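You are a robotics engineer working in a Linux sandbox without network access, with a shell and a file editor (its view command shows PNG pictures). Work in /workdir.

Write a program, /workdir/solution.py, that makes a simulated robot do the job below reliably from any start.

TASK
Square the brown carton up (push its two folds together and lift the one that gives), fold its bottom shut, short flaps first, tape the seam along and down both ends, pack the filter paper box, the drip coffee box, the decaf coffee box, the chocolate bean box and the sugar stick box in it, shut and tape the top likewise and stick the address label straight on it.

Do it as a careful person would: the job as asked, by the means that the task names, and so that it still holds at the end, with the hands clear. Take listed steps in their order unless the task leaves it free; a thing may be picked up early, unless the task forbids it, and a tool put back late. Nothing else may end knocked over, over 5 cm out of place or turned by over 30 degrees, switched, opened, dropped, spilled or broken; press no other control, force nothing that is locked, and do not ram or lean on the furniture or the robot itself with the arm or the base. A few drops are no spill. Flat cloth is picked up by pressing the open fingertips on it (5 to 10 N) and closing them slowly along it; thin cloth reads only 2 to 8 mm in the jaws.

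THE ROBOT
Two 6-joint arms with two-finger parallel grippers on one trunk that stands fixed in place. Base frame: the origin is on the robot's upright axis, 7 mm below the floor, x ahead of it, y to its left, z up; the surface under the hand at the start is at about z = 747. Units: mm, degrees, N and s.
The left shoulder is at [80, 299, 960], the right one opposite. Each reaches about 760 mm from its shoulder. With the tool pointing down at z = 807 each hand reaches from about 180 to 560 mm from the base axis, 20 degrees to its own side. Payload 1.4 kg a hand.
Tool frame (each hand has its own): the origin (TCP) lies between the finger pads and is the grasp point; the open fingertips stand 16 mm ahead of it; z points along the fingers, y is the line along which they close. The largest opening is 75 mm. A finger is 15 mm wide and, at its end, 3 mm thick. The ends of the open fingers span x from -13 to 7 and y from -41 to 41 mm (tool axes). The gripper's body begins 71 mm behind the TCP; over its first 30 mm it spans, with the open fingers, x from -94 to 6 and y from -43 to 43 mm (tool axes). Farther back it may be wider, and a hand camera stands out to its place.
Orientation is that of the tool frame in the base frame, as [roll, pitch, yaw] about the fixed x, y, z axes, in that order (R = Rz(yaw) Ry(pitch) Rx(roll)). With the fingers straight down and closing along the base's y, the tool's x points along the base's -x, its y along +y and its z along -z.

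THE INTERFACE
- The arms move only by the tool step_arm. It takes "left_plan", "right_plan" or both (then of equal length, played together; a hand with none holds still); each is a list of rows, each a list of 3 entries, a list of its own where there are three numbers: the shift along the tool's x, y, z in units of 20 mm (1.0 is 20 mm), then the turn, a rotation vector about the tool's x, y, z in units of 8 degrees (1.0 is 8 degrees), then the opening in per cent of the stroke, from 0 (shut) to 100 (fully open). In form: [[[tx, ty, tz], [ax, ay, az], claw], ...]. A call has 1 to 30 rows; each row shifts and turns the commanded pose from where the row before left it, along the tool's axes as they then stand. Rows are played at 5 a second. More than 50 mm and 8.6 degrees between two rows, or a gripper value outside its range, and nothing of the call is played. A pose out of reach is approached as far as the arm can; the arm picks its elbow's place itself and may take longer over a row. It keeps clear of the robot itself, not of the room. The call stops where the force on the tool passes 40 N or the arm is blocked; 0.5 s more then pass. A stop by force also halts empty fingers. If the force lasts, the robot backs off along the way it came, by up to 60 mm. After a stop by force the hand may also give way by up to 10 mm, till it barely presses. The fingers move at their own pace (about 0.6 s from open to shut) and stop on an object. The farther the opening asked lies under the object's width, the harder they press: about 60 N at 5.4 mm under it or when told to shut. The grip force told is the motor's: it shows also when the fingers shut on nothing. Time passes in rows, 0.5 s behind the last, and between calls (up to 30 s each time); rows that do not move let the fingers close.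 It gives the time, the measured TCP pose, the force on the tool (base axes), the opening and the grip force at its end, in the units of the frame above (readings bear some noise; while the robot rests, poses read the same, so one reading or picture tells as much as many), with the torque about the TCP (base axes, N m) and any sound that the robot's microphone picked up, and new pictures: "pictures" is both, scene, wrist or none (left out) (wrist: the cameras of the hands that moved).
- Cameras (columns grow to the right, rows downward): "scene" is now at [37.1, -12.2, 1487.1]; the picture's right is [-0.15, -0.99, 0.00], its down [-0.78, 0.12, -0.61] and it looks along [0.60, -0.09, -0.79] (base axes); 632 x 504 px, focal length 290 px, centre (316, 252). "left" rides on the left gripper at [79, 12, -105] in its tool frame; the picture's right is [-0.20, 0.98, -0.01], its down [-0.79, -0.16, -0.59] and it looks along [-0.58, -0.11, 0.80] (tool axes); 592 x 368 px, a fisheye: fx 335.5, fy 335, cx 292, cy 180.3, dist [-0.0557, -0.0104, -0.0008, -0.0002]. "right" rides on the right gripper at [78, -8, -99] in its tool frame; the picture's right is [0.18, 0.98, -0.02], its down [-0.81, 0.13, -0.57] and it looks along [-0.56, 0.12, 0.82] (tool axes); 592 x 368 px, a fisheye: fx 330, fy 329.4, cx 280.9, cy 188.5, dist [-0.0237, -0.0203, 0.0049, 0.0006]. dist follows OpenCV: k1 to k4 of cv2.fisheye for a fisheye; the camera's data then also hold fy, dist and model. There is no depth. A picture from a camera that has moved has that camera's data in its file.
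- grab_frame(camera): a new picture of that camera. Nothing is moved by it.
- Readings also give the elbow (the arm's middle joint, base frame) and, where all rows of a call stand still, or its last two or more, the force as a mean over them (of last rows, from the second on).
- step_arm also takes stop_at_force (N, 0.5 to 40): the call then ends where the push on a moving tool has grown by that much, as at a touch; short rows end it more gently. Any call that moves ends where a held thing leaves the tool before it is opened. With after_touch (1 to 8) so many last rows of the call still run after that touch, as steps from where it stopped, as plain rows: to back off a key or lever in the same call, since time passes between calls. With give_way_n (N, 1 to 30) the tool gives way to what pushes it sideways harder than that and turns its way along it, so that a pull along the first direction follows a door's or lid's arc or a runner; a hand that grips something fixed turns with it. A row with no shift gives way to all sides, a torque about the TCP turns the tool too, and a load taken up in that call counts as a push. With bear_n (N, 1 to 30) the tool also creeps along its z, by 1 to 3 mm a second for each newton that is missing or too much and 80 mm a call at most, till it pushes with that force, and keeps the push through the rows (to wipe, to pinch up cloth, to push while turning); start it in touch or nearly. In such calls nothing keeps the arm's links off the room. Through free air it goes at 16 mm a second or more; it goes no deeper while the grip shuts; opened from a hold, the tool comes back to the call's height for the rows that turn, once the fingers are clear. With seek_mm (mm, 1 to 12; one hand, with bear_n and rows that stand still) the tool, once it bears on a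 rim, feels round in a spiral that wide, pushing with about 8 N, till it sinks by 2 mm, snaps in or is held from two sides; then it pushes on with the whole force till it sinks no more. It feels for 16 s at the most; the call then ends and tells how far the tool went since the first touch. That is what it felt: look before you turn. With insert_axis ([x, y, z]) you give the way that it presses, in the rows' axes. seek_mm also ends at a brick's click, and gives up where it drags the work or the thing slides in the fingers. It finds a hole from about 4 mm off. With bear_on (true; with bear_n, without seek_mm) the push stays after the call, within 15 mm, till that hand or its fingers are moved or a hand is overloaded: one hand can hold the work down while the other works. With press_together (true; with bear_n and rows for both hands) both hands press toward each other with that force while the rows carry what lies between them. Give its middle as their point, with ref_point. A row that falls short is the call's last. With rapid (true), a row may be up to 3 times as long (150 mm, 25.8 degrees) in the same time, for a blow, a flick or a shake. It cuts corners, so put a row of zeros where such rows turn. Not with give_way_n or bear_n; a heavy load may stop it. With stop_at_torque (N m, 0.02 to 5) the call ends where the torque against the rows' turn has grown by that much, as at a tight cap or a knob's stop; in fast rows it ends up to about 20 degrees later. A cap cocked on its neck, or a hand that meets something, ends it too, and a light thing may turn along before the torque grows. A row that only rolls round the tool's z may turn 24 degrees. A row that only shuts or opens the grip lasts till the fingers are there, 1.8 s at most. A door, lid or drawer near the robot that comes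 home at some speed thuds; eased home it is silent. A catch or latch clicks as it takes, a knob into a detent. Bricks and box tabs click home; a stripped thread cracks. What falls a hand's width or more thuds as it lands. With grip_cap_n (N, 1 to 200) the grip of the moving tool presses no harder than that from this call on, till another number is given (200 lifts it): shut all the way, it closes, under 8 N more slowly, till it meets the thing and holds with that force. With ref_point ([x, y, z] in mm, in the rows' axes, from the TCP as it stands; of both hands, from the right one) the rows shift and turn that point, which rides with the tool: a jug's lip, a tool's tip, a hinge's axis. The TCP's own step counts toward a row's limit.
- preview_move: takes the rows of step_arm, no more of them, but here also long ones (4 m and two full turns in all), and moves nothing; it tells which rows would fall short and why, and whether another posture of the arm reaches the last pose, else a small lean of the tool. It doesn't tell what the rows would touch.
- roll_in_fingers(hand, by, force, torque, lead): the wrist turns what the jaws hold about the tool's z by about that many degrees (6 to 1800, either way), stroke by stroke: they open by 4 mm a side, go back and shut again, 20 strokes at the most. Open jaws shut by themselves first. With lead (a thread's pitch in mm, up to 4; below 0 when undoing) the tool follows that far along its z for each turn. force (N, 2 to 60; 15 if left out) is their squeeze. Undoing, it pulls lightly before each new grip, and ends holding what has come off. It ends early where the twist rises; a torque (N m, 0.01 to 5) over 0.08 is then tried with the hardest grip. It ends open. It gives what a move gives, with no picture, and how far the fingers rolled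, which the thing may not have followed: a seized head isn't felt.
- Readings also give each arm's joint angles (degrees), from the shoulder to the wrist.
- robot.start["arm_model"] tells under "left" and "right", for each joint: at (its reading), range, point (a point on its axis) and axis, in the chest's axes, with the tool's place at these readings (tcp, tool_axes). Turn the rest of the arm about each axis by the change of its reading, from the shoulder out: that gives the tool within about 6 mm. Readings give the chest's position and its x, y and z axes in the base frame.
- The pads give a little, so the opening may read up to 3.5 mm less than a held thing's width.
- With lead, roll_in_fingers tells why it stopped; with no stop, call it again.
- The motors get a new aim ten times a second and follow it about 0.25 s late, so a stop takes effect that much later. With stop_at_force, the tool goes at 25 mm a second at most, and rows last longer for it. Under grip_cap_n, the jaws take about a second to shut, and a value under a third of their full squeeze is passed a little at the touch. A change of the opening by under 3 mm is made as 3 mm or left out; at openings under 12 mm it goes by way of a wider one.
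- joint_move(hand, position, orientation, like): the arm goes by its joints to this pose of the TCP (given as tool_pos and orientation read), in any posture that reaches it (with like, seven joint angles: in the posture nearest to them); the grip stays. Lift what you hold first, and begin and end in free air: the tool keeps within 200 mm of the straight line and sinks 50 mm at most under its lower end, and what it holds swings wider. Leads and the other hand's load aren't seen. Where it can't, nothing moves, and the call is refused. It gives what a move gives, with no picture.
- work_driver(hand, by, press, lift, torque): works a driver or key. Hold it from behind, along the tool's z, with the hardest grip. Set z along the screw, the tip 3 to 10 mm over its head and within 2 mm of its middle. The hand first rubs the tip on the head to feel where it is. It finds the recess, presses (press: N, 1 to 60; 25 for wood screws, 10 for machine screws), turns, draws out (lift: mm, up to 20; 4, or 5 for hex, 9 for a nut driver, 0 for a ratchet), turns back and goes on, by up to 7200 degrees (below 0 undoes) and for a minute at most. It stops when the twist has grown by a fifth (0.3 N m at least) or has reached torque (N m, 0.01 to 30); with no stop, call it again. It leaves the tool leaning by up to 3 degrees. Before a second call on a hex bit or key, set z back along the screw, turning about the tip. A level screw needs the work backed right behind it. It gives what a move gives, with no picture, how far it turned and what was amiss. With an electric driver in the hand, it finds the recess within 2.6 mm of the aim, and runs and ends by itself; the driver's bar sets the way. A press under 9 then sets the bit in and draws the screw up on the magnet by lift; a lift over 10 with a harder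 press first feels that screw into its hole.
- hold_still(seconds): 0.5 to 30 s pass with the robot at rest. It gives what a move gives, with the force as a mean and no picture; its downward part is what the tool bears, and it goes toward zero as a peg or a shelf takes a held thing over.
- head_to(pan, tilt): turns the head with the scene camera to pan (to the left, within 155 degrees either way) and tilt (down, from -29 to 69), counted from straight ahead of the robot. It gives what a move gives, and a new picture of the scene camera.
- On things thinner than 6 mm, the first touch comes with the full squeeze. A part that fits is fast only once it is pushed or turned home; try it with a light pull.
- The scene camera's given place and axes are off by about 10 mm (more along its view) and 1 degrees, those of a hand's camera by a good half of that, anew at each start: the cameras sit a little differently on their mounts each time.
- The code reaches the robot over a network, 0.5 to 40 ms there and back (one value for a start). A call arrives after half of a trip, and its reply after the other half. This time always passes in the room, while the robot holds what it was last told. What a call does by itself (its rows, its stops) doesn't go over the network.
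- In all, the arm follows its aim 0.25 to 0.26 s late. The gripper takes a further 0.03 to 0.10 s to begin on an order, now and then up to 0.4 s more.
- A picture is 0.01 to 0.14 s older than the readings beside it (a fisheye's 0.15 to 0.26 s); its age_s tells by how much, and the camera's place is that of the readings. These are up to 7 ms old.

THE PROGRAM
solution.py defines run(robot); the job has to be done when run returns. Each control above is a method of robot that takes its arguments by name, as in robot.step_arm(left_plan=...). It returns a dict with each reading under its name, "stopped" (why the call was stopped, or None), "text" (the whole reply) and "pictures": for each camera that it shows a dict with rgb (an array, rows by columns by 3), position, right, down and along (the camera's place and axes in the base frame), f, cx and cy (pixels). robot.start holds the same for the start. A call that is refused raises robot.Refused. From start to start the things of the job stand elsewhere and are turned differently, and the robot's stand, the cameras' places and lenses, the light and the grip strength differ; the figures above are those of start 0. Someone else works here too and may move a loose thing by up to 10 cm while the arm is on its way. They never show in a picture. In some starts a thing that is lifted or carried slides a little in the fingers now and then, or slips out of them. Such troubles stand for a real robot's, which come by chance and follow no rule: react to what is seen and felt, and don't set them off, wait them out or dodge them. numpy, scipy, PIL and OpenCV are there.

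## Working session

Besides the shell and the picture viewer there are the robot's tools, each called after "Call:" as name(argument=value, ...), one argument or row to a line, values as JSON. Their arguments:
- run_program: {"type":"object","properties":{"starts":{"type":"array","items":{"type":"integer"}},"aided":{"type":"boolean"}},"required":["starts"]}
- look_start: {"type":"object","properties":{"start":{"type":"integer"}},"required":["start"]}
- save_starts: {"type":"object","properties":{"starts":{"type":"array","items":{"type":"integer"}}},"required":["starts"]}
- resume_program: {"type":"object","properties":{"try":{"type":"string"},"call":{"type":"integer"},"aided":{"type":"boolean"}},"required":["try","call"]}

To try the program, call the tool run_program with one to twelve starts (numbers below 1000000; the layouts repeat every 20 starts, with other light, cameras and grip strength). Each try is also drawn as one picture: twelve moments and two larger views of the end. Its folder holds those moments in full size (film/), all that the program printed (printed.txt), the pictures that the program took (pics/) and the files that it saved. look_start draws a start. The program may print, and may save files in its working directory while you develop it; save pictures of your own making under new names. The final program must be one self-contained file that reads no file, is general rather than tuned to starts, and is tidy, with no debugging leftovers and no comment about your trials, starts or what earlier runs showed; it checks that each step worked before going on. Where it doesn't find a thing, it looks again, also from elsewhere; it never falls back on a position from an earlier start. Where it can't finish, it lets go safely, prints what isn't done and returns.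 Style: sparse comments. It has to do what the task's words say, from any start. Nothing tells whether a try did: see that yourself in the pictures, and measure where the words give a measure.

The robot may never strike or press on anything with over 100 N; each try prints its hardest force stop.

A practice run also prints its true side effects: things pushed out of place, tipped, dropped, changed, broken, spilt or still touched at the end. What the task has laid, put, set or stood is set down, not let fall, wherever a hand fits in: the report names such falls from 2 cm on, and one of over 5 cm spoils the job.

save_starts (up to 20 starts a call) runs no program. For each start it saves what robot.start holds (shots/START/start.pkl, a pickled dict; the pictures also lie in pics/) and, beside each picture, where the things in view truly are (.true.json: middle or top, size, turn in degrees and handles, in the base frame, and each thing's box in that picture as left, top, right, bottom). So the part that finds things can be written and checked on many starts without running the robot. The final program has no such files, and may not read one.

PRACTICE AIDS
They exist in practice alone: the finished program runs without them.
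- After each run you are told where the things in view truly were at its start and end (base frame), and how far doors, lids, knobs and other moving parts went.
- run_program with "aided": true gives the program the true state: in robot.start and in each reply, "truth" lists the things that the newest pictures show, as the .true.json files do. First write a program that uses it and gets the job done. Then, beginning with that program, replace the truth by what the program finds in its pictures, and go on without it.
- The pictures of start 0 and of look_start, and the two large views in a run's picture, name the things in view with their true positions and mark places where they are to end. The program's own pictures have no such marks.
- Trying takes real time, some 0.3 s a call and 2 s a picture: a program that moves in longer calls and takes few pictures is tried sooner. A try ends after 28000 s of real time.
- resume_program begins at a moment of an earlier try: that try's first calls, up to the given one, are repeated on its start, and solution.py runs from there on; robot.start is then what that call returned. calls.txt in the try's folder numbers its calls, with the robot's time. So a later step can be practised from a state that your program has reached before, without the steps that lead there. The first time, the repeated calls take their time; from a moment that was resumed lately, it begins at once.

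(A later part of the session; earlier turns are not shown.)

Call:
run_program(
  starts=[300,301,303,306,309,312,315,318,602,604,607,613],
  aided=true,
)

```text
start 300: the program ran to its end; ended at 85 s after 60 calls; force stops 0; side effects: none; picture: runs/082_start300/film.png
truly, at the start (base frame, mm): brown carton middle [436.0, 54.0, 749.0], turned -94.0 degrees; filter paper box middle [618.0, 102.0, 762.0], turned 123.0 degrees; brown carton inside top [392.0, 57.0, 826.0], turned -94.0 degrees; drip coffee box middle [556.0, 224.0, 768.0], turned -10.0 degrees; decaf coffee box middle [620.0, 367.0, 768.0], turned 90.0 degrees; chocolate bean box middle [439.0, 298.0, 765.0], turned 178.0 degrees; sugar stick box middle [324.0, 360.0, 763.0], turned 8.0 degrees; address label middle [374.0, -428.0, 823.0], turned -94.0 degrees; brown carton back bottom flap middle [338.0, -90.0, 758.0], turned to 0.0 degrees (shut 90.0, open 0.0); brown carton front bottom flap middle [348.0, 60.0, 749.0], turned to 0.0 degrees (shut 90.0, open 0.0); brown carton back wall middle [427.0, -95.0, 758.0], turned to 178.0 degrees (shut 90.0, open 0.0); brown carton left bottom flap middle [354.0, 95.0, 756.0], turned to 0.0 degrees (shut 90.0, open 0.0); brown carton left wall middle [439.0, 89.0, 756.0], turned to 2.0 degrees (shut 90.0, open 0.0); brown carton back top flap middle [516.0, -101.0, 758.0], turned to 0.0 degrees (shut 90.0, open 0.0); brown carton front top flap middle [525.0, 49.0, 749.0], turned to 0.0 degrees (shut 90.0, open 0.0); brown carton left top flap middle [523.0, 84.0, 756.0], turned to 0.0 degrees (shut 90.0, open 0.0)
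truly, at the end (base frame, mm): brown carton middle [436.0, 54.0, 749.0], turned -94.0 degrees; filter paper box middle [618.0, 102.0, 762.0], turned 123.0 degrees; brown carton inside top [392.0, 57.0, 826.0], turned -94.0 degrees; drip coffee box middle [556.0, 224.0, 768.0], turned -10.0 degrees; decaf coffee box middle [620.0, 367.0, 768.0], turned 90.0 degrees; chocolate bean box middle [439.0, 298.0, 765.0], turned 178.0 degrees; sugar stick box middle [324.0, 360.0, 763.0], turned 8.0 degrees; address label middle [374.0, -428.0, 823.0], turned -94.0 degrees; label feeder middle [407.0, -430.0, 785.0], turned -94.0 degrees; roast sample tin middle [350.0, -766.0, 779.0], turned -94.0 degrees; slate coaster middle [440.0, 673.0, 752.0], turned 35.0 degrees; red tape gun middle [468.0, -283.0, 777.0], turned 6.0 degrees; riser knob middle [440.0, -768.0, 757.0], turned -94.0 degrees; roast sample tin middle [345.0, -841.0, 779.0], turned -94.0 degrees; brown carton right bottom flap middle [340.0, -125.0, 752.0], turned to -0.0 degrees (shut 90.0, open 0.0)
truly, parts that move: brown carton back bottom flap turns from 90 (shut) to 0 (open) degrees: 0 at the start, 0 to 0 on the way, 0 at the end; brown carton front bottom flap turns from 90 (shut) to 0 (open) degrees: 0 at the start, 0 to 0 on the way, 0 at the end; brown carton back wall turns from 90 (shut) to 0 (open) degrees: 178 at the start, 178 to 178 on the way, 178 at the end; brown carton left bottom flap turns from 90 (shut) to 0 (open) degrees: 0 at the start, 0 to 0 on the way, 0 at the end; brown carton left wall turns from 90 (shut) to 0 (open) degrees: 2 at the start, 2 to 2 on the way, 2 at the end; brown carton back top flap turns from 90 (shut) to 0 (open) degrees: 0 at the start, 0 to 0 on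 the way, 0 at the end; brown carton front top flap turns from 90 (shut) to 0 (open) degrees: 0 at the start, 0 to 0 on the way, 0 at the end; brown carton left top flap turns from 90 (shut) to 0 (open) degrees: 0 at the start, 0 to 0 on the way, 0 at the end

start 301: the program ran to its end; ended at 84 s after 60 calls; force stops 0; side effects: none; picture: runs/082_start301/film.png
truly, at the start (base frame, mm): brown carton middle [354.0, 103.0, 734.0], turned -84.0 degrees; filter paper box middle [308.0, 304.0, 747.0], turned 111.0 degrees; brown carton inside top [310.0, 98.0, 811.0], turned -84.0 degrees; drip coffee box middle [225.0, 457.0, 753.0], turned -135.0 degrees; decaf coffee box middle [415.0, 260.0, 753.0], turned 167.0 degrees; chocolate bean box middle [363.0, 435.0, 750.0], turned 42.0 degrees; sugar stick box middle [210.0, 302.0, 748.0], turned -25.0 degrees; address label middle [371.0, -383.0, 808.0], turned -84.0 degrees; label feeder middle [404.0, -380.0, 770.0], turned -84.0 degrees; red tape gun middle [430.0, -232.0, 762.0], turned 4.0 degrees; brown carton right bottom flap middle [288.0, -90.0, 737.0], turned to -0.0 degrees (shut 90.0, open 0.0); brown carton left bottom flap middle [266.0, 129.0, 741.0], turned to 0.0 degrees (shut 90.0, open 0.0); brown carton right wall middle [373.0, -82.0, 737.0], turned to 2.0 degrees (shut 90.0, open 0.0); brown carton left wall middle [351.0, 138.0, 741.0], turned to 2.0 degrees (shut 90.0, open 0.0); brown carton back bottom flap middle [281.0, -55.0, 744.0], turned to 0.0 degrees (shut 90.0, open 0.0); brown carton back wall middle [369.0, -46.0, 744.0], turned to 178.0 degrees (shut 90.0, open 0.0)
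truly, at the end (base frame, mm): brown carton middle [354.0, 103.0, 734.0], turned -84.0 degrees; filter paper box middle [308.0, 304.0, 747.0], turned 111.0 degrees; brown carton inside top [310.0, 98.0, 811.0], turned -84.0 degrees; decaf coffee box middle [415.0, 260.0, 753.0], turned 167.0 degrees; chocolate bean box middle [363.0, 435.0, 750.0], turned 42.0 degrees; sugar stick box middle [210.0, 302.0, 748.0], turned -25.0 degrees; address label middle [371.0, -383.0, 808.0], turned -84.0 degrees; label feeder middle [404.0, -380.0, 770.0], turned -84.0 degrees; roast sample tin middle [402.0, -721.0, 764.0], turned -84.0 degrees; red tape gun middle [430.0, -232.0, 762.0], turned 4.0 degrees; roast sample tin middle [409.0, -795.0, 764.0], turned -84.0 degrees; riser knob middle [491.0, -708.0, 742.0], turned -84.0 degrees; brown carton left bottom flap middle [266.0, 129.0, 741.0], turned to 0.0 degrees (shut 90.0, open 0.0)
truly, parts that move: brown carton right bottom flap turns from 90 (shut) to 0 (open) degrees: -0 at the start, -0 to -0 on the way, -0 at the end; brown carton left bottom flap turns from 90 (shut) to 0 (open) degrees: 0 at the start, 0 to 0 on the way, 0 at the end; brown carton right wall turns from 90 (shut) to 0 (open) degrees: 2 at the start, 2 to 2 on the way, 2 at the end; brown carton left wall turns from 90 (shut) to 0 (open) degrees: 2 at the start, 2 to 2 on the way, 2 at the end; brown carton back bottom flap turns from 90 (shut) to 0 (open) degrees: 0 at the start, 0 to 0 on the way, 0 at the end; brown carton back wall turns from 90 (shut) to 0 (open) degrees: 178 at the start, 178 to 178 on the way, 178 at the end; brown carton back top flap turns from 90 (shut) to 0 (open) degrees: 0 at the start, 0 to 0 on the way, 0 at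 the end; brown carton left top flap turns from 90 (shut) to 0 (open) degrees: 0 at the start, 0 to 0 on the way, 0 at the end

start 303: the program ran to its end; ended at 86 s after 61 calls; force stops 0; side effects: none; picture: runs/082_start303/film.png
truly, at the start (base frame, mm): filter paper box middle [717.0, 393.0, 756.0], turned -115.0 degrees; brown carton inside top [426.0, 255.0, 820.0], turned -113.0 degrees; drip coffee box middle [608.0, 492.0, 762.0], turned 43.0 degrees; decaf coffee box middle [312.0, 315.0, 762.0], turned -85.0 degrees; chocolate bean box middle [344.0, 473.0, 759.0], turned 62.0 degrees; sugar stick box middle [660.0, 115.0, 757.0], turned 47.0 degrees; address label middle [539.0, -366.0, 817.0], turned -76.0 degrees; brown carton left bottom flap middle [403.0, 303.0, 750.0], turned to 0.0 degrees (shut 90.0, open 0.0); brown carton front bottom flap middle [386.0, 272.0, 743.0], turned to 0.0 degrees (shut 90.0, open 0.0); brown carton left wall middle [481.0, 269.0, 750.0], turned to 2.0 degrees (shut 90.0, open 0.0); brown carton back bottom flap middle [326.0, 135.0, 753.0], turned to 0.0 degrees (shut 90.0, open 0.0); red tape gun middle [467.0, -182.0, 771.0], turned -4.0 degrees; label feeder middle [571.0, -358.0, 779.0], turned -76.0 degrees; brown carton right bottom flap middle [316.0, 101.0, 746.0], turned to -0.0 degrees (shut 90.0, open 0.0); brown carton left top flap middle [559.0, 236.0, 750.0], turned to 0.0 degrees (shut 90.0, open 0.0); brown carton back wall middle [408.0, 99.0, 753.0], turned to 178.0 degrees (shut 90.0, open 0.0)
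truly, at the end (base frame, mm): brown carton middle [467.0, 237.0, 743.0], turned -113.0 degrees; filter paper box middle [717.0, 393.0, 756.0], turned -115.0 degrees; brown carton inside top [426.0, 255.0, 820.0], turned -113.0 degrees; drip coffee box middle [608.0, 492.0, 762.0], turned 43.0 degrees; decaf coffee box middle [312.0, 315.0, 762.0], turned -85.0 degrees; chocolate bean box middle [344.0, 473.0, 759.0], turned 62.0 degrees; sugar stick box middle [660.0, 115.0, 757.0], turned 47.0 degrees; address label middle [539.0, -366.0, 817.0], turned -76.0 degrees; brown carton left bottom flap middle [403.0, 303.0, 750.0], turned to 0.0 degrees (shut 90.0, open 0.0); brown carton front bottom flap middle [386.0, 272.0, 743.0], turned to 0.0 degrees (shut 90.0, open 0.0); roast sample tin middle [475.0, -684.0, 773.0], turned -87.0 degrees; brown carton left wall middle [481.0, 269.0, 750.0], turned to 2.0 degrees (shut 90.0, open 0.0); label feeder middle [571.0, -358.0, 779.0], turned -76.0 degrees; roast sample tin middle [479.0, -759.0, 773.0], turned -87.0 degrees; brown carton back bottom flap middle [326.0, 135.0, 753.0], turned to 0.0 degrees (shut 90.0, open 0.0)
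truly, parts that move: brown carton left bottom flap turns from 90 (shut) to 0 (open) degrees: 0 at the start, 0 to 0 on the way, 0 at the end; brown carton front bottom flap turns from 90 (shut) to 0 (open) degrees: 0 at the start, 0 to 0 on the way, 0 at the end; brown carton left wall turns from 90 (shut) to 0 (open) degrees: 2 at the start, 2 to 2 on the way, 2 at the end; brown carton back bottom flap turns from 90 (shut) to 0 (open) degrees: 0 at the start, 0 to 0 on the way, 0 at the end; brown carton right bottom flap turns from 90 (shut) to 0 (open) degrees: -0 at the start, -0 to -0 on the way, -0 at the end; brown carton left top flap turns from 90 (shut) to 0 (open) degrees: 0 at the start, 0 to 0 on the way, 0 at the end; brown carton back wall turns from 90 (shut) to 0 (open) degrees: 178 at the start, 178 to 178 on the way, 178 at the end; brown carton right wall turns from 90 (shut) to 0 (open) degrees: 2 at the start, 2 to 2 on the way, 2 at the end

start 306: the program ran to its end; ended at 85 s after 60 calls; force stops 0; side effects: none; picture: runs/082_start306/film.png
truly, at the start (base frame, mm): brown carton middle [415.0, 77.0, 740.0], turned -81.0 degrees; filter paper box middle [663.0, 354.0, 752.0], turned 68.0 degrees; brown carton inside top [371.0, 70.0, 817.0], turned -81.0 degrees; drip coffee box middle [302.0, 304.0, 758.0], turned 71.0 degrees; decaf coffee box middle [536.0, 329.0, 758.0], turned 80.0 degrees; chocolate bean box middle [607.0, -2.0, 755.0], turned -75.0 degrees; sugar stick box middle [418.0, 398.0, 753.0], turned -88.0 degrees; address label middle [374.0, -393.0, 813.0], turned -118.0 degrees; label feeder middle [403.0, -409.0, 776.0], turned -118.0 degrees; slate coaster middle [433.0, 709.0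, 742.0], turned 44.0 degrees; red tape gun middle [447.0, -233.0, 767.0], turned -10.0 degrees; brown carton right bottom flap middle [359.0, -119.0, 743.0], turned to -0.0 degrees (shut 90.0, open 0.0); roast sample tin middle [377.0, -723.0, 769.0], turned -91.0 degrees; brown carton back bottom flap middle [350.0, -85.0, 749.0], turned to 0.0 degrees (shut 90.0, open 0.0); brown carton right wall middle [443.0, -107.0, 743.0], turned to 2.0 degrees (shut 90.0, open 0.0); riser knob middle [467.0, -720.0, 747.0], turned -91.0 degrees
truly, at the end (base frame, mm): brown carton middle [415.0, 77.0, 740.0], turned -81.0 degrees; filter paper box middle [663.0, 354.0, 752.0], turned 68.0 degrees; brown carton inside top [371.0, 70.0, 817.0], turned -81.0 degrees; drip coffee box middle [302.0, 304.0, 758.0], turned 71.0 degrees; decaf coffee box middle [536.0, 329.0, 758.0], turned 80.0 degrees; chocolate bean box middle [607.0, -2.0, 755.0], turned -75.0 degrees; sugar stick box middle [418.0, 398.0, 753.0], turned -88.0 degrees; address label middle [374.0, -393.0, 813.0], turned -118.0 degrees; label feeder middle [403.0, -409.0, 776.0], turned -118.0 degrees; roast sample tin middle [377.0, -723.0, 769.0], turned -91.0 degrees; roast sample tin middle [376.0, -798.0, 769.0], turned -91.0 degrees; red tape gun middle [447.0, -233.0, 767.0], turned -10.0 degrees; riser knob middle [467.0, -720.0, 747.0], turned -91.0 degrees
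truly, parts that move: brown carton right bottom flap turns from 90 (shut) to 0 (open) degrees: -0 at the start, -0 to -0 on the way, -0 at the end; brown carton back bottom flap turns from 90 (shut) to 0 (open) degrees: 0 at the start, 0 to 0 on the way, 0 at the end; brown carton right wall turns from 90 (shut) to 0 (open) degrees: 2 at the start, 2 to 2 on the way, 2 at the end; brown carton left wall turns from 90 (shut) to 0 (open) degrees: 2 at the start, 2 to 2 on the way, 2 at the end; brown carton left bottom flap turns from 90 (shut) to 0 (open) degrees: 0 at the start, 0 to 0 on the way, 0 at the end; brown carton left top flap turns from 90 (shut) to 0 (open) degrees: 0 at the start, 0 to 0 on the way, 0 at the end; brown carton front bottom flap turns from 90 (shut) to 0 (open) degrees: 0 at the start, 0 to 0 on the way, 0 at the end; brown carton front top flap turns from 90 (shut) to 0 (open) degrees: 0 at the start, 0 to 0 on the way, 0 at the end

start 309: the program ran to its end; ended at 85 s after 60 calls; force stops 0; side effects: none; picture: runs/082_start309/film.png
truly, at the start (base frame, mm): brown carton middle [366.0, 93.0, 751.0], turned -99.0 degrees; filter paper box middle [404.0, 397.0, 763.0], turned -178.0 degrees; brown carton inside top [322.0, 100.0, 828.0], turned -99.0 degrees; drip coffee box middle [315.0, 480.0, 769.0], turned -75.0 degrees; decaf coffee box middle [260.0, 307.0, 769.0], turned -156.0 degrees; chocolate bean box middle [590.0, 344.0, 766.0], turned 56.0 degrees; sugar stick box middle [449.0, 294.0, 764.0], turned -65.0 degrees; address label middle [419.0, -400.0, 825.0], turned -72.0 degrees; brown carton back bottom flap middle [255.0, -41.0, 760.0], turned to 0.0 degrees (shut 90.0, open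 0.0); brown carton back wall middle [342.0, -55.0, 760.0], turned to 178.0 degrees (shut 90.0, open 0.0); brown carton front bottom flap middle [278.0, 107.0, 751.0], turned to 0.0 degrees (shut 90.0, open 0.0); brown carton left bottom flap middle [288.0, 141.0, 758.0], turned to 0.0 degrees (shut 90.0, open 0.0); brown carton back top flap middle [430.0, -69.0, 760.0], turned to 0.0 degrees (shut 90.0, open 0.0); brown carton left wall middle [372.0, 128.0, 758.0], turned to 2.0 degrees (shut 90.0, open 0.0); brown carton front top flap middle [454.0, 79.0, 751.0], turned to 0.0 degrees (shut 90.0, open 0.0); brown carton left top flap middle [455.0, 114.0, 758.0], turned to 0.0 degrees (shut 90.0, open 0.0)
truly, at the end (base frame, mm): brown carton middle [366.0, 93.0, 751.0], turned -99.0 degrees; filter paper box middle [404.0, 397.0, 763.0], turned -178.0 degrees; brown carton inside top [322.0, 100.0, 828.0], turned -99.0 degrees; drip coffee box middle [315.0, 480.0, 769.0], turned -75.0 degrees; decaf coffee box middle [260.0, 307.0, 769.0], turned -156.0 degrees; chocolate bean box middle [590.0, 344.0, 766.0], turned 56.0 degrees; sugar stick box middle [449.0, 294.0, 764.0], turned -65.0 degrees; address label middle [419.0, -400.0, 825.0], turned -72.0 degrees; label feeder middle [450.0, -389.0, 787.0], turned -72.0 degrees; roast sample tin middle [408.0, -715.0, 780.0], turned -87.0 degrees; brown carton left bottom flap middle [288.0, 141.0, 758.0], turned to 0.0 degrees (shut 90.0, open 0.0); roast sample tin middle [412.0, -790.0, 780.0], turned -87.0 degrees; riser knob middle [497.0, -706.0, 758.0], turned -87.0 degrees; brown carton front bottom flap middle [278.0, 107.0, 751.0], turned to 0.0 degrees (shut 90.0, open 0.0); brown carton left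 wall middle [372.0, 128.0, 758.0], turned to 2.0 degrees (shut 90.0, open 0.0); red tape gun middle [472.0, -210.0, 778.0], turned -4.0 degrees
truly, parts that move: brown carton back bottom flap turns from 90 (shut) to 0 (open) degrees: 0 at the start, 0 to 0 on the way, 0 at the end; brown carton back wall turns from 90 (shut) to 0 (open) degrees: 178 at the start, 178 to 178 on the way, 178 at the end; brown carton front bottom flap turns from 90 (shut) to 0 (open) degrees: 0 at the start, 0 to 0 on the way, 0 at the end; brown carton left bottom flap turns from 90 (shut) to 0 (open) degrees: 0 at the start, 0 to 0 on the way, 0 at the end; brown carton back top flap turns from 90 (shut) to 0 (open) degrees: 0 at the start, 0 to 0 on the way, 0 at the end; brown carton left wall turns from 90 (shut) to 0 (open) degrees: 2 at the start, 2 to 2 on the way, 2 at the end; brown carton front top flap turns from 90 (shut) to 0 (open) degrees: 0 at the start, 0 to 0 on the way, 0 at the end; brown carton left top flap turns from 90 (shut) to 0 (open) degrees: 0 at the start, 0 to 0 on the way, 0 at the end

start 312: the program ran to its end; ended at 86 s after 60 calls; force stops 0; side effects: none; picture: runs/082_start312/film.png
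truly, at the start (base frame, mm): brown carton middle [280.0, 79.0, 749.0], turned -79.0 degrees; filter paper box middle [360.0, 432.0, 761.0], turned 28.0 degrees; brown carton inside top [236.0, 70.0, 826.0], turned -79.0 degrees; drip coffee box middle [377.0, 313.0, 767.0], turned -94.0 degrees; decaf coffee box middle [478.0, 166.0, 767.0], turned 111.0 degrees; chocolate bean box middle [286.0, 245.0, 764.0], turned -6.0 degrees; sugar stick box middle [580.0, 259.0, 762.0], turned -60.0 degrees; address label middle [305.0, -480.0, 822.0], turned -111.0 degrees; brown carton back wall middle [310.0, -68.0, 758.0], turned to 178.0 degrees (shut 90.0, open 0.0); brown carton back bottom flap middle [223.0, -86.0, 758.0], turned to 0.0 degrees (shut 90.0, open 0.0); brown carton back top flap middle [397.0, -51.0, 758.0], turned to 0.0 degrees (shut 90.0, open 0.0); brown carton front bottom flap middle [193.0, 61.0, 749.0], turned to 0.0 degrees (shut 90.0, open 0.0); brown carton left wall middle [273.0, 113.0, 755.0], turned to 2.0 degrees (shut 90.0, open 0.0); brown carton left bottom flap middle [190.0, 96.0, 755.0], turned to 0.0 degrees (shut 90.0, open 0.0); brown carton front top flap middle [367.0, 96.0, 749.0], turned to 0.0 degrees (shut 90.0, open 0.0); brown carton left top flap middle [356.0, 130.0, 755.0], turned to 0.0 degrees (shut 90.0, open 0.0)
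truly, at the end (base frame, mm): brown carton middle [280.0, 79.0, 749.0], turned -79.0 degrees; filter paper box middle [360.0, 432.0, 761.0], turned 28.0 degrees; drip coffee box middle [377.0, 313.0, 767.0], turned -94.0 degrees; decaf coffee box middle [478.0, 166.0, 767.0], turned 111.0 degrees; chocolate bean box middle [286.0, 245.0, 764.0], turned -6.0 degrees; sugar stick box middle [580.0, 259.0, 762.0], turned -60.0 degrees; address label middle [305.0, -480.0, 822.0], turned -111.0 degrees; label feeder middle [336.0, -492.0, 785.0], turned -111.0 degrees; red tape gun middle [381.0, -294.0, 776.0], turned -15.0 degrees; roast sample tin middle [292.0, -781.0, 778.0], turned -94.0 degrees; riser knob middle [382.0, -782.0, 756.0], turned -94.0 degrees; roast sample tin middle [287.0, -856.0, 778.0], turned -94.0 degrees; riser post middle [466.0, -795.0, 809.0], turned -94.0 degrees; brown carton left wall middle [273.0, 113.0, 755.0], turned to 2.0 degrees (shut 90.0, open 0.0)
truly, parts that move: brown carton back wall turns from 90 (shut) to 0 (open) degrees: 178 at the start, 178 to 178 on the way, 178 at the end; brown carton back bottom flap turns from 90 (shut) to 0 (open) degrees: 0 at the start, 0 to 0 on the way, 0 at the end; brown carton back top flap turns from 90 (shut) to 0 (open) degrees: 0 at the start, 0 to 0 on the way, 0 at the end; brown carton front bottom flap turns from 90 (shut) to 0 (open) degrees: 0 at the start, 0 to 0 on the way, 0 at the end; brown carton left wall turns from 90 (shut) to 0 (open) degrees: 2 at the start, 2 to 2 on the way, 2 at the end; brown carton left bottom flap turns from 90 (shut) to 0 (open) degrees: 0 at the start, 0 to 0 on the way, 0 at the end; brown carton front top flap turns from 90 (shut) to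 0 (open) degrees: 0 at the start, 0 to 0 on the way, 0 at the end; brown carton left top flap turns from 90 (shut) to 0 (open) degrees: 0 at the start, 0 to 0 on the way, 0 at the end

start 315: the program ran to its end; ended at 85 s after 60 calls; force stops 0; side effects: none; picture: runs/082_start315/film.png
truly, at the start (base frame, mm): brown carton middle [404.0, 87.0, 748.0], turned -77.0 degrees; filter paper box middle [512.0, 451.0, 760.0], turned -61.0 degrees; brown carton inside top [360.0, 77.0, 825.0], turned -77.0 degrees; drip coffee box middle [732.0, 356.0, 766.0], turned -79.0 degrees; decaf coffee box middle [548.0, 263.0, 766.0], turned 20.0 degrees; chocolate bean box middle [644.0, 258.0, 763.0], turned 92.0 degrees; sugar stick box middle [351.0, 238.0, 761.0], turned 174.0 degrees; address label middle [441.0, -405.0, 821.0], turned -101.0 degrees; brown carton back bottom flap middle [351.0, -79.0, 757.0], turned to 0.0 degrees (shut 90.0, open 0.0); brown carton left bottom flap middle [313.0, 102.0, 754.0], turned to 0.0 degrees (shut 90.0, open 0.0); brown carton left wall middle [396.0, 121.0, 754.0], turned to 2.0 degrees (shut 90.0, open 0.0); brown carton front bottom flap middle [317.0, 67.0, 748.0], turned to 0.0 degrees (shut 90.0, open 0.0); brown carton back wall middle [438.0, -59.0, 757.0], turned to 178.0 degrees (shut 90.0, open 0.0); brown carton left top flap middle [479.0, 140.0, 754.0], turned to 0.0 degrees (shut 90.0, open 0.0); brown carton front top flap middle [490.0, 107.0, 748.0], turned to 0.0 degrees (shut 90.0, open 0.0); brown carton back top flap middle [524.0, -39.0, 757.0], turned to 0.0 degrees (shut 90.0, open 0.0)
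truly, at the end (base frame, mm): brown carton middle [404.0, 87.0, 748.0], turned -77.0 degrees; filter paper box middle [512.0, 451.0, 760.0], turned -61.0 degrees; brown carton inside top [360.0, 77.0, 825.0], turned -77.0 degrees; drip coffee box middle [732.0, 356.0, 766.0], turned -79.0 degrees; decaf coffee box middle [548.0, 263.0, 766.0], turned 20.0 degrees; chocolate bean box middle [644.0, 258.0, 763.0], turned 92.0 degrees; sugar stick box middle [351.0, 238.0, 761.0], turned 174.0 degrees; address label middle [441.0, -405.0, 821.0], turned -101.0 degrees; label feeder middle [474.0, -412.0, 784.0], turned -101.0 degrees; roast sample tin middle [452.0, -718.0, 777.0], turned -90.0 degrees
truly, parts that move: brown carton back bottom flap turns from 90 (shut) to 0 (open) degrees: 0 at the start, 0 to 0 on the way, 0 at the end; brown carton left bottom flap turns from 90 (shut) to 0 (open) degrees: 0 at the start, 0 to 0 on the way, 0 at the end; brown carton left wall turns from 90 (shut) to 0 (open) degrees: 2 at the start, 2 to 2 on the way, 2 at the end; brown carton front bottom flap turns from 90 (shut) to 0 (open) degrees: 0 at the start, 0 to 0 on the way, 0 at the end; brown carton back wall turns from 90 (shut) to 0 (open) degrees: 178 at the start, 178 to 178 on the way, 178 at the end; brown carton left top flap turns from 90 (shut) to 0 (open) degrees: 0 at the start, 0 to 0 on the way, 0 at the end; brown carton front top flap turns from 90 (shut) to 0 (open) degrees: 0 at the start, 0 to 0 on the way, 0 at the end; brown carton back top flap turns from 90 (shut) to 0 (open) degrees: 0 at the start, 0 to 0 on the way, 0 at the end

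start 318: the program ran to its end; ended at 86 s after 60 calls; force stops 0; side effects: none; picture: runs/082_start318/film.png
truly, at the start (base frame, mm): brown carton middle [433.0, 101.0, 742.0], turned -99.0 degrees; filter paper box middle [270.0, 292.0, 754.0], turned -4.0 degrees; brown carton inside top [389.0, 108.0, 819.0], turned -99.0 degrees; drip coffee box middle [602.0, 326.0, 760.0], turned -34.0 degrees; decaf coffee box middle [404.0, 416.0, 760.0], turned -22.0 degrees; chocolate bean box middle [243.0, 151.0, 757.0], turned -4.0 degrees; sugar stick box middle [464.0, 303.0, 755.0], turned 2.0 degrees; address label middle [332.0, -408.0, 815.0], turned -88.0 degrees; brown carton back bottom flap middle [322.0, -33.0, 751.0], turned to 0.0 degrees (shut 90.0, open 0.0); brown carton back wall middle [409.0, -47.0, 751.0], turned to 178.0 degrees (shut 90.0, open 0.0); brown carton front bottom flap middle [345.0, 115.0, 742.0], turned to 0.0 degrees (shut 90.0, open 0.0); brown carton left bottom flap middle [355.0, 149.0, 749.0], turned to 0.0 degrees (shut 90.0, open 0.0); brown carton left wall middle [439.0, 136.0, 749.0], turned to 2.0 degrees (shut 90.0, open 0.0); brown carton back top flap middle [497.0, -61.0, 751.0], turned to 0.0 degrees (shut 90.0, open 0.0); red tape gun middle [346.0, -264.0, 769.0], turned 20.0 degrees; brown carton front top flap middle [521.0, 87.0, 742.0], turned to 0.0 degrees (shut 90.0, open 0.0)
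truly, at the end (base frame, mm): brown carton middle [433.0, 101.0, 742.0], turned -99.0 degrees; filter paper box middle [270.0, 292.0, 754.0], turned -4.0 degrees; brown carton inside top [389.0, 108.0, 819.0], turned -99.0 degrees; drip coffee box middle [602.0, 326.0, 760.0], turned -34.0 degrees; decaf coffee box middle [404.0, 416.0, 760.0], turned -22.0 degrees; chocolate bean box middle [243.0, 151.0, 757.0], turned -4.0 degrees; sugar stick box middle [464.0, 303.0, 755.0], turned 2.0 degrees; address label middle [332.0, -408.0, 815.0], turned -88.0 degrees; label feeder middle [365.0, -407.0, 778.0], turned -88.0 degrees; red tape gun middle [346.0, -264.0, 769.0], turned 20.0 degrees; roast sample tin middle [331.0, -721.0, 771.0], turned -90.0 degrees; riser knob middle [421.0, -716.0, 749.0], turned -90.0 degrees; size sign middle [478.0, 722.0, 775.0], turned -44.0 degrees; riser post middle [506.0, -723.0, 802.0], turned -90.0 degrees; brown carton left bottom flap middle [355.0, 149.0, 749.0], turned to 0.0 degrees (shut 90.0, open 0.0); riser knob middle [421.0, -769.0, 749.0], turned -90.0 degrees
truly, parts that move: brown carton back bottom flap turns from 90 (shut) to 0 (open) degrees: 0 at the start, 0 to 0 on the way, 0 at the end; brown carton back wall turns from 90 (shut) to 0 (open) degrees: 178 at the start, 178 to 178 on the way, 178 at the end; brown carton front bottom flap turns from 90 (shut) to 0 (open) degrees: 0 at the start, 0 to 0 on the way, 0 at the end; brown carton left bottom flap turns from 90 (shut) to 0 (open) degrees: 0 at the start, 0 to 0 on the way, 0 at the end; brown carton left wall turns from 90 (shut) to 0 (open) degrees: 2 at the start, 2 to 2 on the way, 2 at the end; brown carton back top flap turns from 90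 (shut) to 0 (open) degrees: 0 at the start, 0 to 0 on the way, 0 at the end; brown carton front top flap turns from 90 (shut) to 0 (open) degrees: 0 at the start, 0 to 0 on the way, 0 at the end; brown carton left top flap turns from 90 (shut) to 0 (open) degrees: 0 at the start, 0 to 0 on the way, 0 at the end

start 602: the program ran to its end; ended at 84 s after 60 calls; force stops 0; side effects: none; picture: runs/082_start602/film.png
truly, at the start (base frame, mm): brown carton middle [474.0, 69.0, 743.0], turned -86.0 degrees; filter paper box middle [576.0, 374.0, 755.0], turned -96.0 degrees; brown carton inside top [429.0, 66.0, 819.0], turned -86.0 degrees; drip coffee box middle [398.0, 393.0, 761.0], turned 10.0 degrees; decaf coffee box middle [638.0, 207.0, 761.0], turned 67.0 degrees; chocolate bean box middle [309.0, 209.0, 758.0], turned 112.0 degrees; sugar stick box middle [455.0, 257.0, 756.0], turned 112.0 degrees; address label middle [472.0, -417.0, 816.0], turned -86.0 degrees; brown carton back bottom flap middle [394.0, -86.0, 752.0], turned to 0.0 degrees (shut 90.0, open 0.0); brown carton front bottom flap middle [385.0, 63.0, 743.0], turned to 0.0 degrees (shut 90.0, open 0.0); brown carton left bottom flap middle [387.0, 98.0, 749.0], turned to 0.0 degrees (shut 90.0, open 0.0); brown carton left wall middle [471.0, 104.0, 749.0], turned to 2.0 degrees (shut 90.0, open 0.0); brown carton back wall middle [483.0, -81.0, 752.0], turned to 178.0 degrees (shut 90.0, open 0.0); brown carton left top flap middle [556.0, 109.0, 749.0], turned to 0.0 degrees (shut 90.0, open 0.0); brown carton back top flap middle [571.0, -76.0, 752.0], turned to 0.0 degrees (shut 90.0, open 0.0); brown carton front top flap middle [562.0, 74.0, 743.0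], turned to 0.0 degrees (shut 90.0, open 0.0)
truly, at the end (base frame, mm): brown carton middle [474.0, 69.0, 743.0], turned -86.0 degrees; filter paper box middle [576.0, 374.0, 755.0], turned -96.0 degrees; brown carton inside top [429.0, 66.0, 819.0], turned -86.0 degrees; drip coffee box middle [398.0, 393.0, 761.0], turned 10.0 degrees; decaf coffee box middle [638.0, 207.0, 761.0], turned 67.0 degrees; chocolate bean box middle [309.0, 209.0, 758.0], turned 112.0 degrees; sugar stick box middle [455.0, 257.0, 756.0], turned 112.0 degrees; address label middle [472.0, -417.0, 816.0], turned -86.0 degrees; label feeder middle [504.0, -415.0, 778.0], turned -86.0 degrees; slate coaster middle [390.0, 739.0, 745.0], turned -12.0 degrees
truly, parts that move: brown carton back bottom flap turns from 90 (shut) to 0 (open) degrees: 0 at the start, 0 to 0 on the way, 0 at the end; brown carton front bottom flap turns from 90 (shut) to 0 (open) degrees: 0 at the start, 0 to 0 on the way, 0 at the end; brown carton left bottom flap turns from 90 (shut) to 0 (open) degrees: 0 at the start, 0 to 0 on the way, 0 at the end; brown carton left wall turns from 90 (shut) to 0 (open) degrees: 2 at the start, 2 to 2 on the way, 2 at the end; brown carton back wall turns from 90 (shut) to 0 (open) degrees: 178 at the start, 178 to 178 on the way, 178 at the end; brown carton left top flap turns from 90 (shut) to 0 (open) degrees: 0 at the start, 0 to 0 on the way, 0 at the end; brown carton back top flap turns from 90 (shut) to 0 (open) degrees: 0 at the start, 0 to 0 on the way, 0 at the end; brown carton front top flap turns from 90 (shut) to 0 (open) degrees: 0 at the start, 0 to 0 on the way, 0 at the end

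start 604: the program ran to its end; ended at 85 s after 60 calls; force stops 0; side effects: none; picture: runs/082_start604/film.png
truly, at the start (base frame, mm): brown carton middle [342.0, 140.0, 738.0], turned -76.0 degrees; filter paper box middle [582.0, 485.0, 750.0], turned -145.0 degrees; brown carton inside top [298.0, 130.0, 815.0], turned -76.0 degrees; drip coffee box middle [590.0, 333.0, 756.0], turned 47.0 degrees; decaf coffee box middle [332.0, 370.0, 756.0], turned 13.0 degrees; chocolate bean box middle [457.0, 396.0, 753.0], turned -18.0 degrees; sugar stick box middle [462.0, 328.0, 751.0], turned 176.0 degrees; address label middle [307.0, -377.0, 811.0], turned -80.0 degrees; brown carton back bottom flap middle [291.0, -27.0, 747.0], turned to 0.0 degrees (shut 90.0, open 0.0); brown carton back wall middle [378.0, -5.0, 747.0], turned to 178.0 degrees (shut 90.0, open 0.0); brown carton front bottom flap middle [255.0, 119.0, 738.0], turned to 0.0 degrees (shut 90.0, open 0.0); brown carton left bottom flap middle [251.0, 154.0, 744.0], turned to 0.0 degrees (shut 90.0, open 0.0); brown carton left wall middle [333.0, 174.0, 744.0], turned to 2.0 degrees (shut 90.0, open 0.0); brown carton back top flap middle [464.0, 16.0, 747.0], turned to 0.0 degrees (shut 90.0, open 0.0); brown carton front top flap middle [428.0, 162.0, 738.0], turned to 0.0 degrees (shut 90.0, open 0.0); brown carton left top flap middle [416.0, 195.0, 744.0], turned to 0.0 degrees (shut 90.0, open 0.0)
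truly, at the end (base frame, mm): brown carton middle [342.0, 140.0, 738.0], turned -76.0 degrees; filter paper box middle [582.0, 485.0, 750.0], turned -145.0 degrees; brown carton inside top [298.0, 130.0, 815.0], turned -76.0 degrees; drip coffee box middle [590.0, 333.0, 756.0], turned 47.0 degrees; decaf coffee box middle [332.0, 370.0, 756.0], turned 13.0 degrees; chocolate bean box middle [457.0, 396.0, 753.0], turned -18.0 degrees; sugar stick box middle [462.0, 328.0, 751.0], turned 176.0 degrees; address label middle [307.0, -377.0, 811.0], turned -80.0 degrees; label feeder middle [339.0, -372.0, 774.0], turned -80.0 degrees; roast sample tin middle [418.0, -685.0, 767.0], turned -89.0 degrees; brown carton left wall middle [333.0, 174.0, 744.0], turned to 2.0 degrees (shut 90.0, open 0.0); brown carton left bottom flap middle [251.0, 154.0, 744.0], turned to 0.0 degrees (shut 90.0, open 0.0); roast sample tin middle [419.0, -760.0, 767.0], turned -89.0 degrees; slate coaster middle [412.0, 759.0, 740.0], turned -38.0 degrees; brown carton left top flap middle [416.0, 195.0, 744.0], turned to 0.0 degrees (shut 90.0, open 0.0); riser knob middle [507.0, -679.0, 745.0], turned -89.0 degrees
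truly, parts that move: brown carton back bottom flap turns from 90 (shut) to 0 (open) degrees: 0 at the start, 0 to 0 on the way, 0 at the end; brown carton back wall turns from 90 (shut) to 0 (open) degrees: 178 at the start, 178 to 178 on the way, 178 at the end; brown carton front bottom flap turns from 90 (shut) to 0 (open) degrees: 0 at the start, 0 to 0 on the way, 0 at the end; brown carton left bottom flap turns from 90 (shut) to 0 (open) degrees: 0 at the start, 0 to 0 on the way, 0 at the end; brown carton left wall turns from 90 (shut) to 0 (open) degrees: 2 at the start, 2 to 2 on the way, 2 at the end; brown carton back top flap turns from 90 (shut) to 0 (open) degrees: 0 at the start, 0 to 0 on the way, 0 at the end; brown carton front top flap turns from 90 (shut) to 0 (open) degrees: 0 at the start, 0 to 0 on the way, 0 at the end; brown carton left top flap turns from 90 (shut) to 0 (open) degrees: 0 at the start, 0 to 0 on the way, 0 at the end

start 607: the program ran to its end; ended at 84 s after 60 calls; force stops 0; side effects: none; picture: runs/082_start607/film.png
truly, at the start (base frame, mm): filter paper box middle [532.0, 593.0, 744.0], turned 11.0 degrees; brown carton inside top [494.0, 244.0, 809.0], turned -117.0 degrees; drip coffee box middle [362.0, 331.0, 750.0], turned 91.0 degrees; decaf coffee box middle [548.0, 451.0, 750.0], turned -42.0 degrees; chocolate bean box middle [417.0, 573.0, 747.0], turned -76.0 degrees; sugar stick box middle [717.0, 562.0, 745.0], turned -6.0 degrees; address label middle [416.0, -304.0, 805.0], turned -100.0 degrees; brown carton right bottom flap middle [373.0, 98.0, 735.0], turned to -0.0 degrees (shut 90.0, open 0.0); brown carton back bottom flap middle [386.0, 131.0, 741.0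], turned to 0.0 degrees (shut 90.0, open 0.0); brown carton right wall middle [448.0, 59.0, 735.0], turned to 2.0 degrees (shut 90.0, open 0.0); brown carton back wall middle [464.0, 90.0, 741.0], turned to 178.0 degrees (shut 90.0, open 0.0); brown carton back top flap middle [543.0, 49.0, 741.0], turned to 0.0 degrees (shut 90.0, open 0.0); brown carton front bottom flap middle [454.0, 264.0, 732.0], turned to 0.0 degrees (shut 90.0, open 0.0); red tape gun middle [556.0, -143.0, 759.0], turned -24.0 degrees; label feeder middle [448.0, -309.0, 768.0], turned -100.0 degrees; brown carton left bottom flap middle [474.0, 293.0, 739.0], turned to 0.0 degrees (shut 90.0, open 0.0)
truly, at the end (base frame, mm): filter paper box middle [532.0, 593.0, 744.0], turned 11.0 degrees; brown carton inside top [494.0, 244.0, 809.0], turned -117.0 degrees; drip coffee box middle [362.0, 331.0, 750.0], turned 91.0 degrees; decaf coffee box middle [548.0, 451.0, 750.0], turned -42.0 degrees; chocolate bean box middle [417.0, 573.0, 747.0], turned -76.0 degrees; sugar stick box middle [717.0, 562.0, 745.0], turned -6.0 degrees; address label middle [416.0, -304.0, 805.0], turned -100.0 degrees; label feeder middle [448.0, -309.0, 768.0], turned -100.0 degrees; roast sample tin middle [479.0, -610.0, 761.0], turned -90.0 degrees; roast sample tin middle [479.0, -685.0, 761.0], turned -90.0 degrees; brown carton left bottom flap middle [474.0, 293.0, 739.0], turned to 0.0 degrees (shut 90.0, open 0.0); brown carton front bottom flap middle [454.0, 264.0, 732.0], turned to 0.0 degrees (shut 90.0, open 0.0)
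truly, parts that move: brown carton right bottom flap turns from 90 (shut) to 0 (open) degrees: -0 at the start, -0 to -0 on the way, -0 at the end; brown carton back bottom flap turns from 90 (shut) to 0 (open) degrees: 0 at the start, 0 to 0 on the way, 0 at the end; brown carton right wall turns from 90 (shut) to 0 (open) degrees: 2 at the start, 2 to 2 on the way, 2 at the end; brown carton back wall turns from 90 (shut) to 0 (open) degrees: 178 at the start, 178 to 178 on the way, 178 at the end; brown carton back top flap turns from 90 (shut) to 0 (open) degrees: 0 at the start, 0 to 0 on the way, 0 at the end; brown carton front bottom flap turns from 90 (shut) to 0 (open) degrees: 0 at the start, 0 to 0 on the way, 0 at the end; brown carton left bottom flap turns from 90 (shut) to 0 (open) degrees: 0 at the start, 0 to 0 on the way, 0 at the end; brown carton left wall turns from 90 (shut) to 0 (open) degrees: 2 at the start, 2 to 2 on the way, 2 at the end

start 613: the program ran to its end; ended at 86 s after 60 calls; force stops 0; side effects: none; picture: runs/082_start613/film.png
truly, at the start (base frame, mm): brown carton middle [428.0, 175.0, 745.0], turned -72.0 degrees; filter paper box middle [425.0, 499.0, 757.0], turned -152.0 degrees; brown carton inside top [385.0, 161.0, 821.0], turned -72.0 degrees; drip coffee box middle [292.0, 434.0, 763.0], turned -10.0 degrees; decaf coffee box middle [433.0, 380.0, 763.0], turned 36.0 degrees; chocolate bean box middle [568.0, 323.0, 760.0], turned 143.0 degrees; sugar stick box middle [235.0, 265.0, 758.0], turned 68.0 degrees; address label middle [380.0, -372.0, 818.0], turned -72.0 degrees; brown carton back bottom flap middle [390.0, 5.0, 754.0], turned to 0.0 degrees (shut 90.0, open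 0.0); brown carton front bottom flap middle [343.0, 148.0, 745.0], turned to 0.0 degrees (shut 90.0, open 0.0); brown carton left bottom flap middle [336.0, 182.0, 751.0], turned to 0.0 degrees (shut 90.0, open 0.0); brown carton back wall middle [474.0, 33.0, 754.0], turned to 178.0 degrees (shut 90.0, open 0.0); brown carton left wall middle [417.0, 208.0, 751.0], turned to 2.0 degrees (shut 90.0, open 0.0); brown carton left top flap middle [498.0, 235.0, 751.0], turned to 0.0 degrees (shut 90.0, open 0.0); brown carton back top flap middle [559.0, 60.0, 754.0], turned to 0.0 degrees (shut 90.0, open 0.0); red tape gun middle [466.0, -186.0, 772.0], turned 15.0 degrees
truly, at the end (base frame, mm): brown carton middle [428.0, 175.0, 745.0], turned -72.0 degrees; filter paper box middle [425.0, 499.0, 757.0], turned -152.0 degrees; brown carton inside top [385.0, 161.0, 821.0], turned -72.0 degrees; drip coffee box middle [292.0, 434.0, 763.0], turned -10.0 degrees; decaf coffee box middle [433.0, 380.0, 763.0], turned 36.0 degrees; chocolate bean box middle [568.0, 323.0, 760.0], turned 143.0 degrees; sugar stick box middle [235.0, 265.0, 758.0], turned 68.0 degrees; address label middle [380.0, -372.0, 818.0], turned -72.0 degrees; label feeder middle [412.0, -362.0, 780.0], turned -72.0 degrees; roast sample tin middle [416.0, -670.0, 774.0], turned -86.0 degrees; brown carton left bottom flap middle [336.0, 182.0, 751.0], turned to 0.0 degrees (shut 90.0, open 0.0); roast sample tin middle [421.0, -745.0, 774.0], turned -86.0 degrees; brown carton left wall middle [417.0, 208.0, 751.0], turned to 2.0 degrees (shut 90.0, open 0.0); riser knob middle [506.0, -660.0, 752.0], turned -86.0 degrees; brown carton front bottom flap middle [343.0, 148.0, 745.0], turned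 to 0.0 degrees (shut 90.0, open 0.0); brown carton left top flap middle [498.0, 235.0, 751.0], turned to 0.0 degrees (shut 90.0, open 0.0)
truly, parts that move: brown carton back bottom flap turns from 90 (shut) to 0 (open) degrees: 0 at the start, 0 to 0 on the way, 0 at the end; brown carton front bottom flap turns from 90 (shut) to 0 (open) degrees: 0 at the start, 0 to 0 on the way, 0 at the end; brown carton left bottom flap turns from 90 (shut) to 0 (open) degrees: 0 at the start, 0 to 0 on the way, 0 at the end; brown carton back wall turns from 90 (shut) to 0 (open) degrees: 178 at the start, 178 to 178 on the way, 178 at the end; brown carton left wall turns from 90 (shut) to 0 (open) degrees: 2 at the start, 2 to 2 on the way, 2 at the end; brown carton left top flap turns from 90 (shut) to 0 (open) degrees: 0 at the start, 0 to 0 on the way, 0 at the end; brown carton back top flap turns from 90 (shut) to 0 (open) degrees: 0 at the start, 0 to 0 on the way, 0 at the end; brown carton front top flap turns from 90 (shut) to 0 (open) degrees: 0 at the start, 0 to 0 on the way, 0 at the end
```

```bash
cd /workdir && tail -12 runs/082_start300/log.txt; for d in runs/082_*; do tail -2 $d/log.txt | head -1; done | sort | uniq -c; sed -n 428,530p src/see.py; which pyflakes pylint flake8; python3 -c "import pyflakes"
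```

```text
    ~~~~~~~~~~~^^^^^^
  File "solution.py", line 1496, in find_things
    see_boxes(cell)
    ~~~~~~~~~^^^^^^
  File "solution.py", line 1466, in see_boxes
    block, surety = find_box_in(cell, view, name)
                    ~~~~~~~~~~~^^^^^^^^^^^^^^^^^^
  File "solution.py", line 1268, in find_box_in
    vnote('  ', order, round(quality, 2), round(weight / (top.sum() + 0.5 * patch.sum()), 2), round(unseen, 2))
                ^^^^^
NameError: name 'order' is not defined. Did you mean: 'other'?

     12 NameError: name 'order' is not defined. Did you mean: 'other'?
    cell.travel(hand, tool(search(score, (-60, -25, 240), (60, 35, 340), 117, 60, [(0, -10, 280)])[1]), STROKE, dwell=2)
    view = cell.look(hand)
    cell.rest(hand)
    return view


def find_box_closely(cell, far, name, guess):
    views, fits = (close_look(cell, name, guess.T[:3, 3]), far), []
    weights = [share * box_weights(cell, view, name, guess, 120) for view, share in zip(views, (1, 4))]
    for size in BOXES[name][WAYS_UP]:
        v, quality, weight = match([(view, w, lambda v: [lying(cell, v, size).corners()]) for view, w in zip(views, weights)],
                                   (*guess.T[:2, 3], heading(guess.T)), (70, 70, 100), 200)
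        vnote('  ', size, v.round(), round(quality, 2), round(weight))
        fits.append((weight, lying(cell, v, size) if quality > 0.7 else None))
    return max(fits, key=lambda fit: fit[0])[1]


def confirm_box(cell, hand, name):
    """A last look from the hand, which also mends small errors in the box's turn and sideways place."""
    view, box = cell.look(hand), cell.blocks[name][0]
    v, quality, _ = match([(view, box_weights(cell, view, name, box, 50), lambda v: [lying(cell, v, box.size).corners()])],
                          (*box.T[:2, 3], heading(box.T)), (15, 15, 20), 20)
    error = inv(box.T) @ lying(cell, v, box.size).T
    note('  hover', error[:2, 3].round(), round(heading(error)), round(quality, 2))
    there = quality > 0.7 and np.all(np.abs((*error[:2, 3], heading(error))) < (27, 14, 22))
    confirm(cell, name, box.T, there)
    if there:
        box.T = box.T @ pose((0, error[1, 3], 0), error[:3, :3])
    return box.T


def see_flat(cell):
    cell.flat = look_for(cell, "flat carton", find_flat_in)
    cell.blocks["carton"] = [flat_block(cell.flat)]
    return cell.flat


def see_gun(cell):
    G = look_for(cell, "tape gun", find_fallen_gun_in if cell.gun_out else find_gun_in)
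    cell.blocks["gun"] = gun_blocks(G)
    return G


def see_held_gun(cell, hand):
    """The gun's pose in this hand, seen edge on by the head and face on by the other hand."""
    expected, pivot = cell.at(hand) @ inv(cell.gun_grip), pose(cell.gun_grip[:3, 3])

    def posed(v):
        return expected @ pivot @ nudge(v) @ inv(pivot)

    def layers(view):
        return gun_layers(view, hidden(cell, view) & coloured(view, "grey"), posed)

    v, quality, _ = match(layers(cell.look(other(hand))) + layers(cell.look()), np.zeros(6), (20, 8, 5, 2, 2, 15))
    note('  held', v.round(1), round(quality, 2))
    if quality < 0.4:
        raise Trouble("the tape gun is not seen in the %s hand" % hand)
    return posed(v)


def see_label(cell):
    cell.label = look_for(cell, "address label", find_label_in)
    cell.blocks["feeder"] = feeder_blocks(cell.label)
    return cell.label


def see_boxes(cell):
    missing = [n for n in BOXES if n not in cell.packed][::-1]
    cell.rest()
    for view in glances(cell):
        for name in missing[:]:
            block, surety = find_box_in(cell, view, name)
            if block and (surety < 0.8 or block.size[2] > BOXES[name][2] or alike(block.T, cell.doubted)):
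                note('  close', name[:5], round(surety, 2)); bnote(cell, name, block)
                block = find_box_closely(cell, view, name, block) or surety > 0.65 and block
                bnote(cell, name, block)
                if block and alike(block.T, cell.doubted):
                    cell.doubted = block.T
            if block:
                cell.blocks[name] = [block]
                missing.remove(name)
        if not missing:
            return
    if missing != [cell.lost_over_carton]:
        raise Trouble("the %s is nowhere to be seen" % missing[0])
    cell.packed += missing


def get_ready(cell):
    views = survey(cell)
    points = fit_calibration(cell, views)
    cell.white = {c: white_balance([v for v in views if v.camera == c]) for c in HANDS + ("scene",)}
    view = cell.look()
    find_table(cell, view, points)
    find_sheet(cell, view)


def find_things(cell):
    cell.gun_home = see_gun(cell)
    see_label(cell)
    see_flat(cell)
    see_boxes(cell)which: no pyflakes in (/usr/local/sbin:/usr/local/bin:/usr/sbin:/usr/bin:/sbin:/bin)
which: no pylint in (/usr/local/sbin:/usr/local/bin:/usr/sbin:/usr/bin:/sbin:/bin)
which: no flake8 in (/usr/local/sbin:/usr/local/bin:/usr/sbin:/usr/bin:/sbin:/bin)
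Traceback (most recent call last):
  File "<string>", line 1, in <module>
    import pyflakes
ModuleNotFoundError: No module named 'pyflakes'
```

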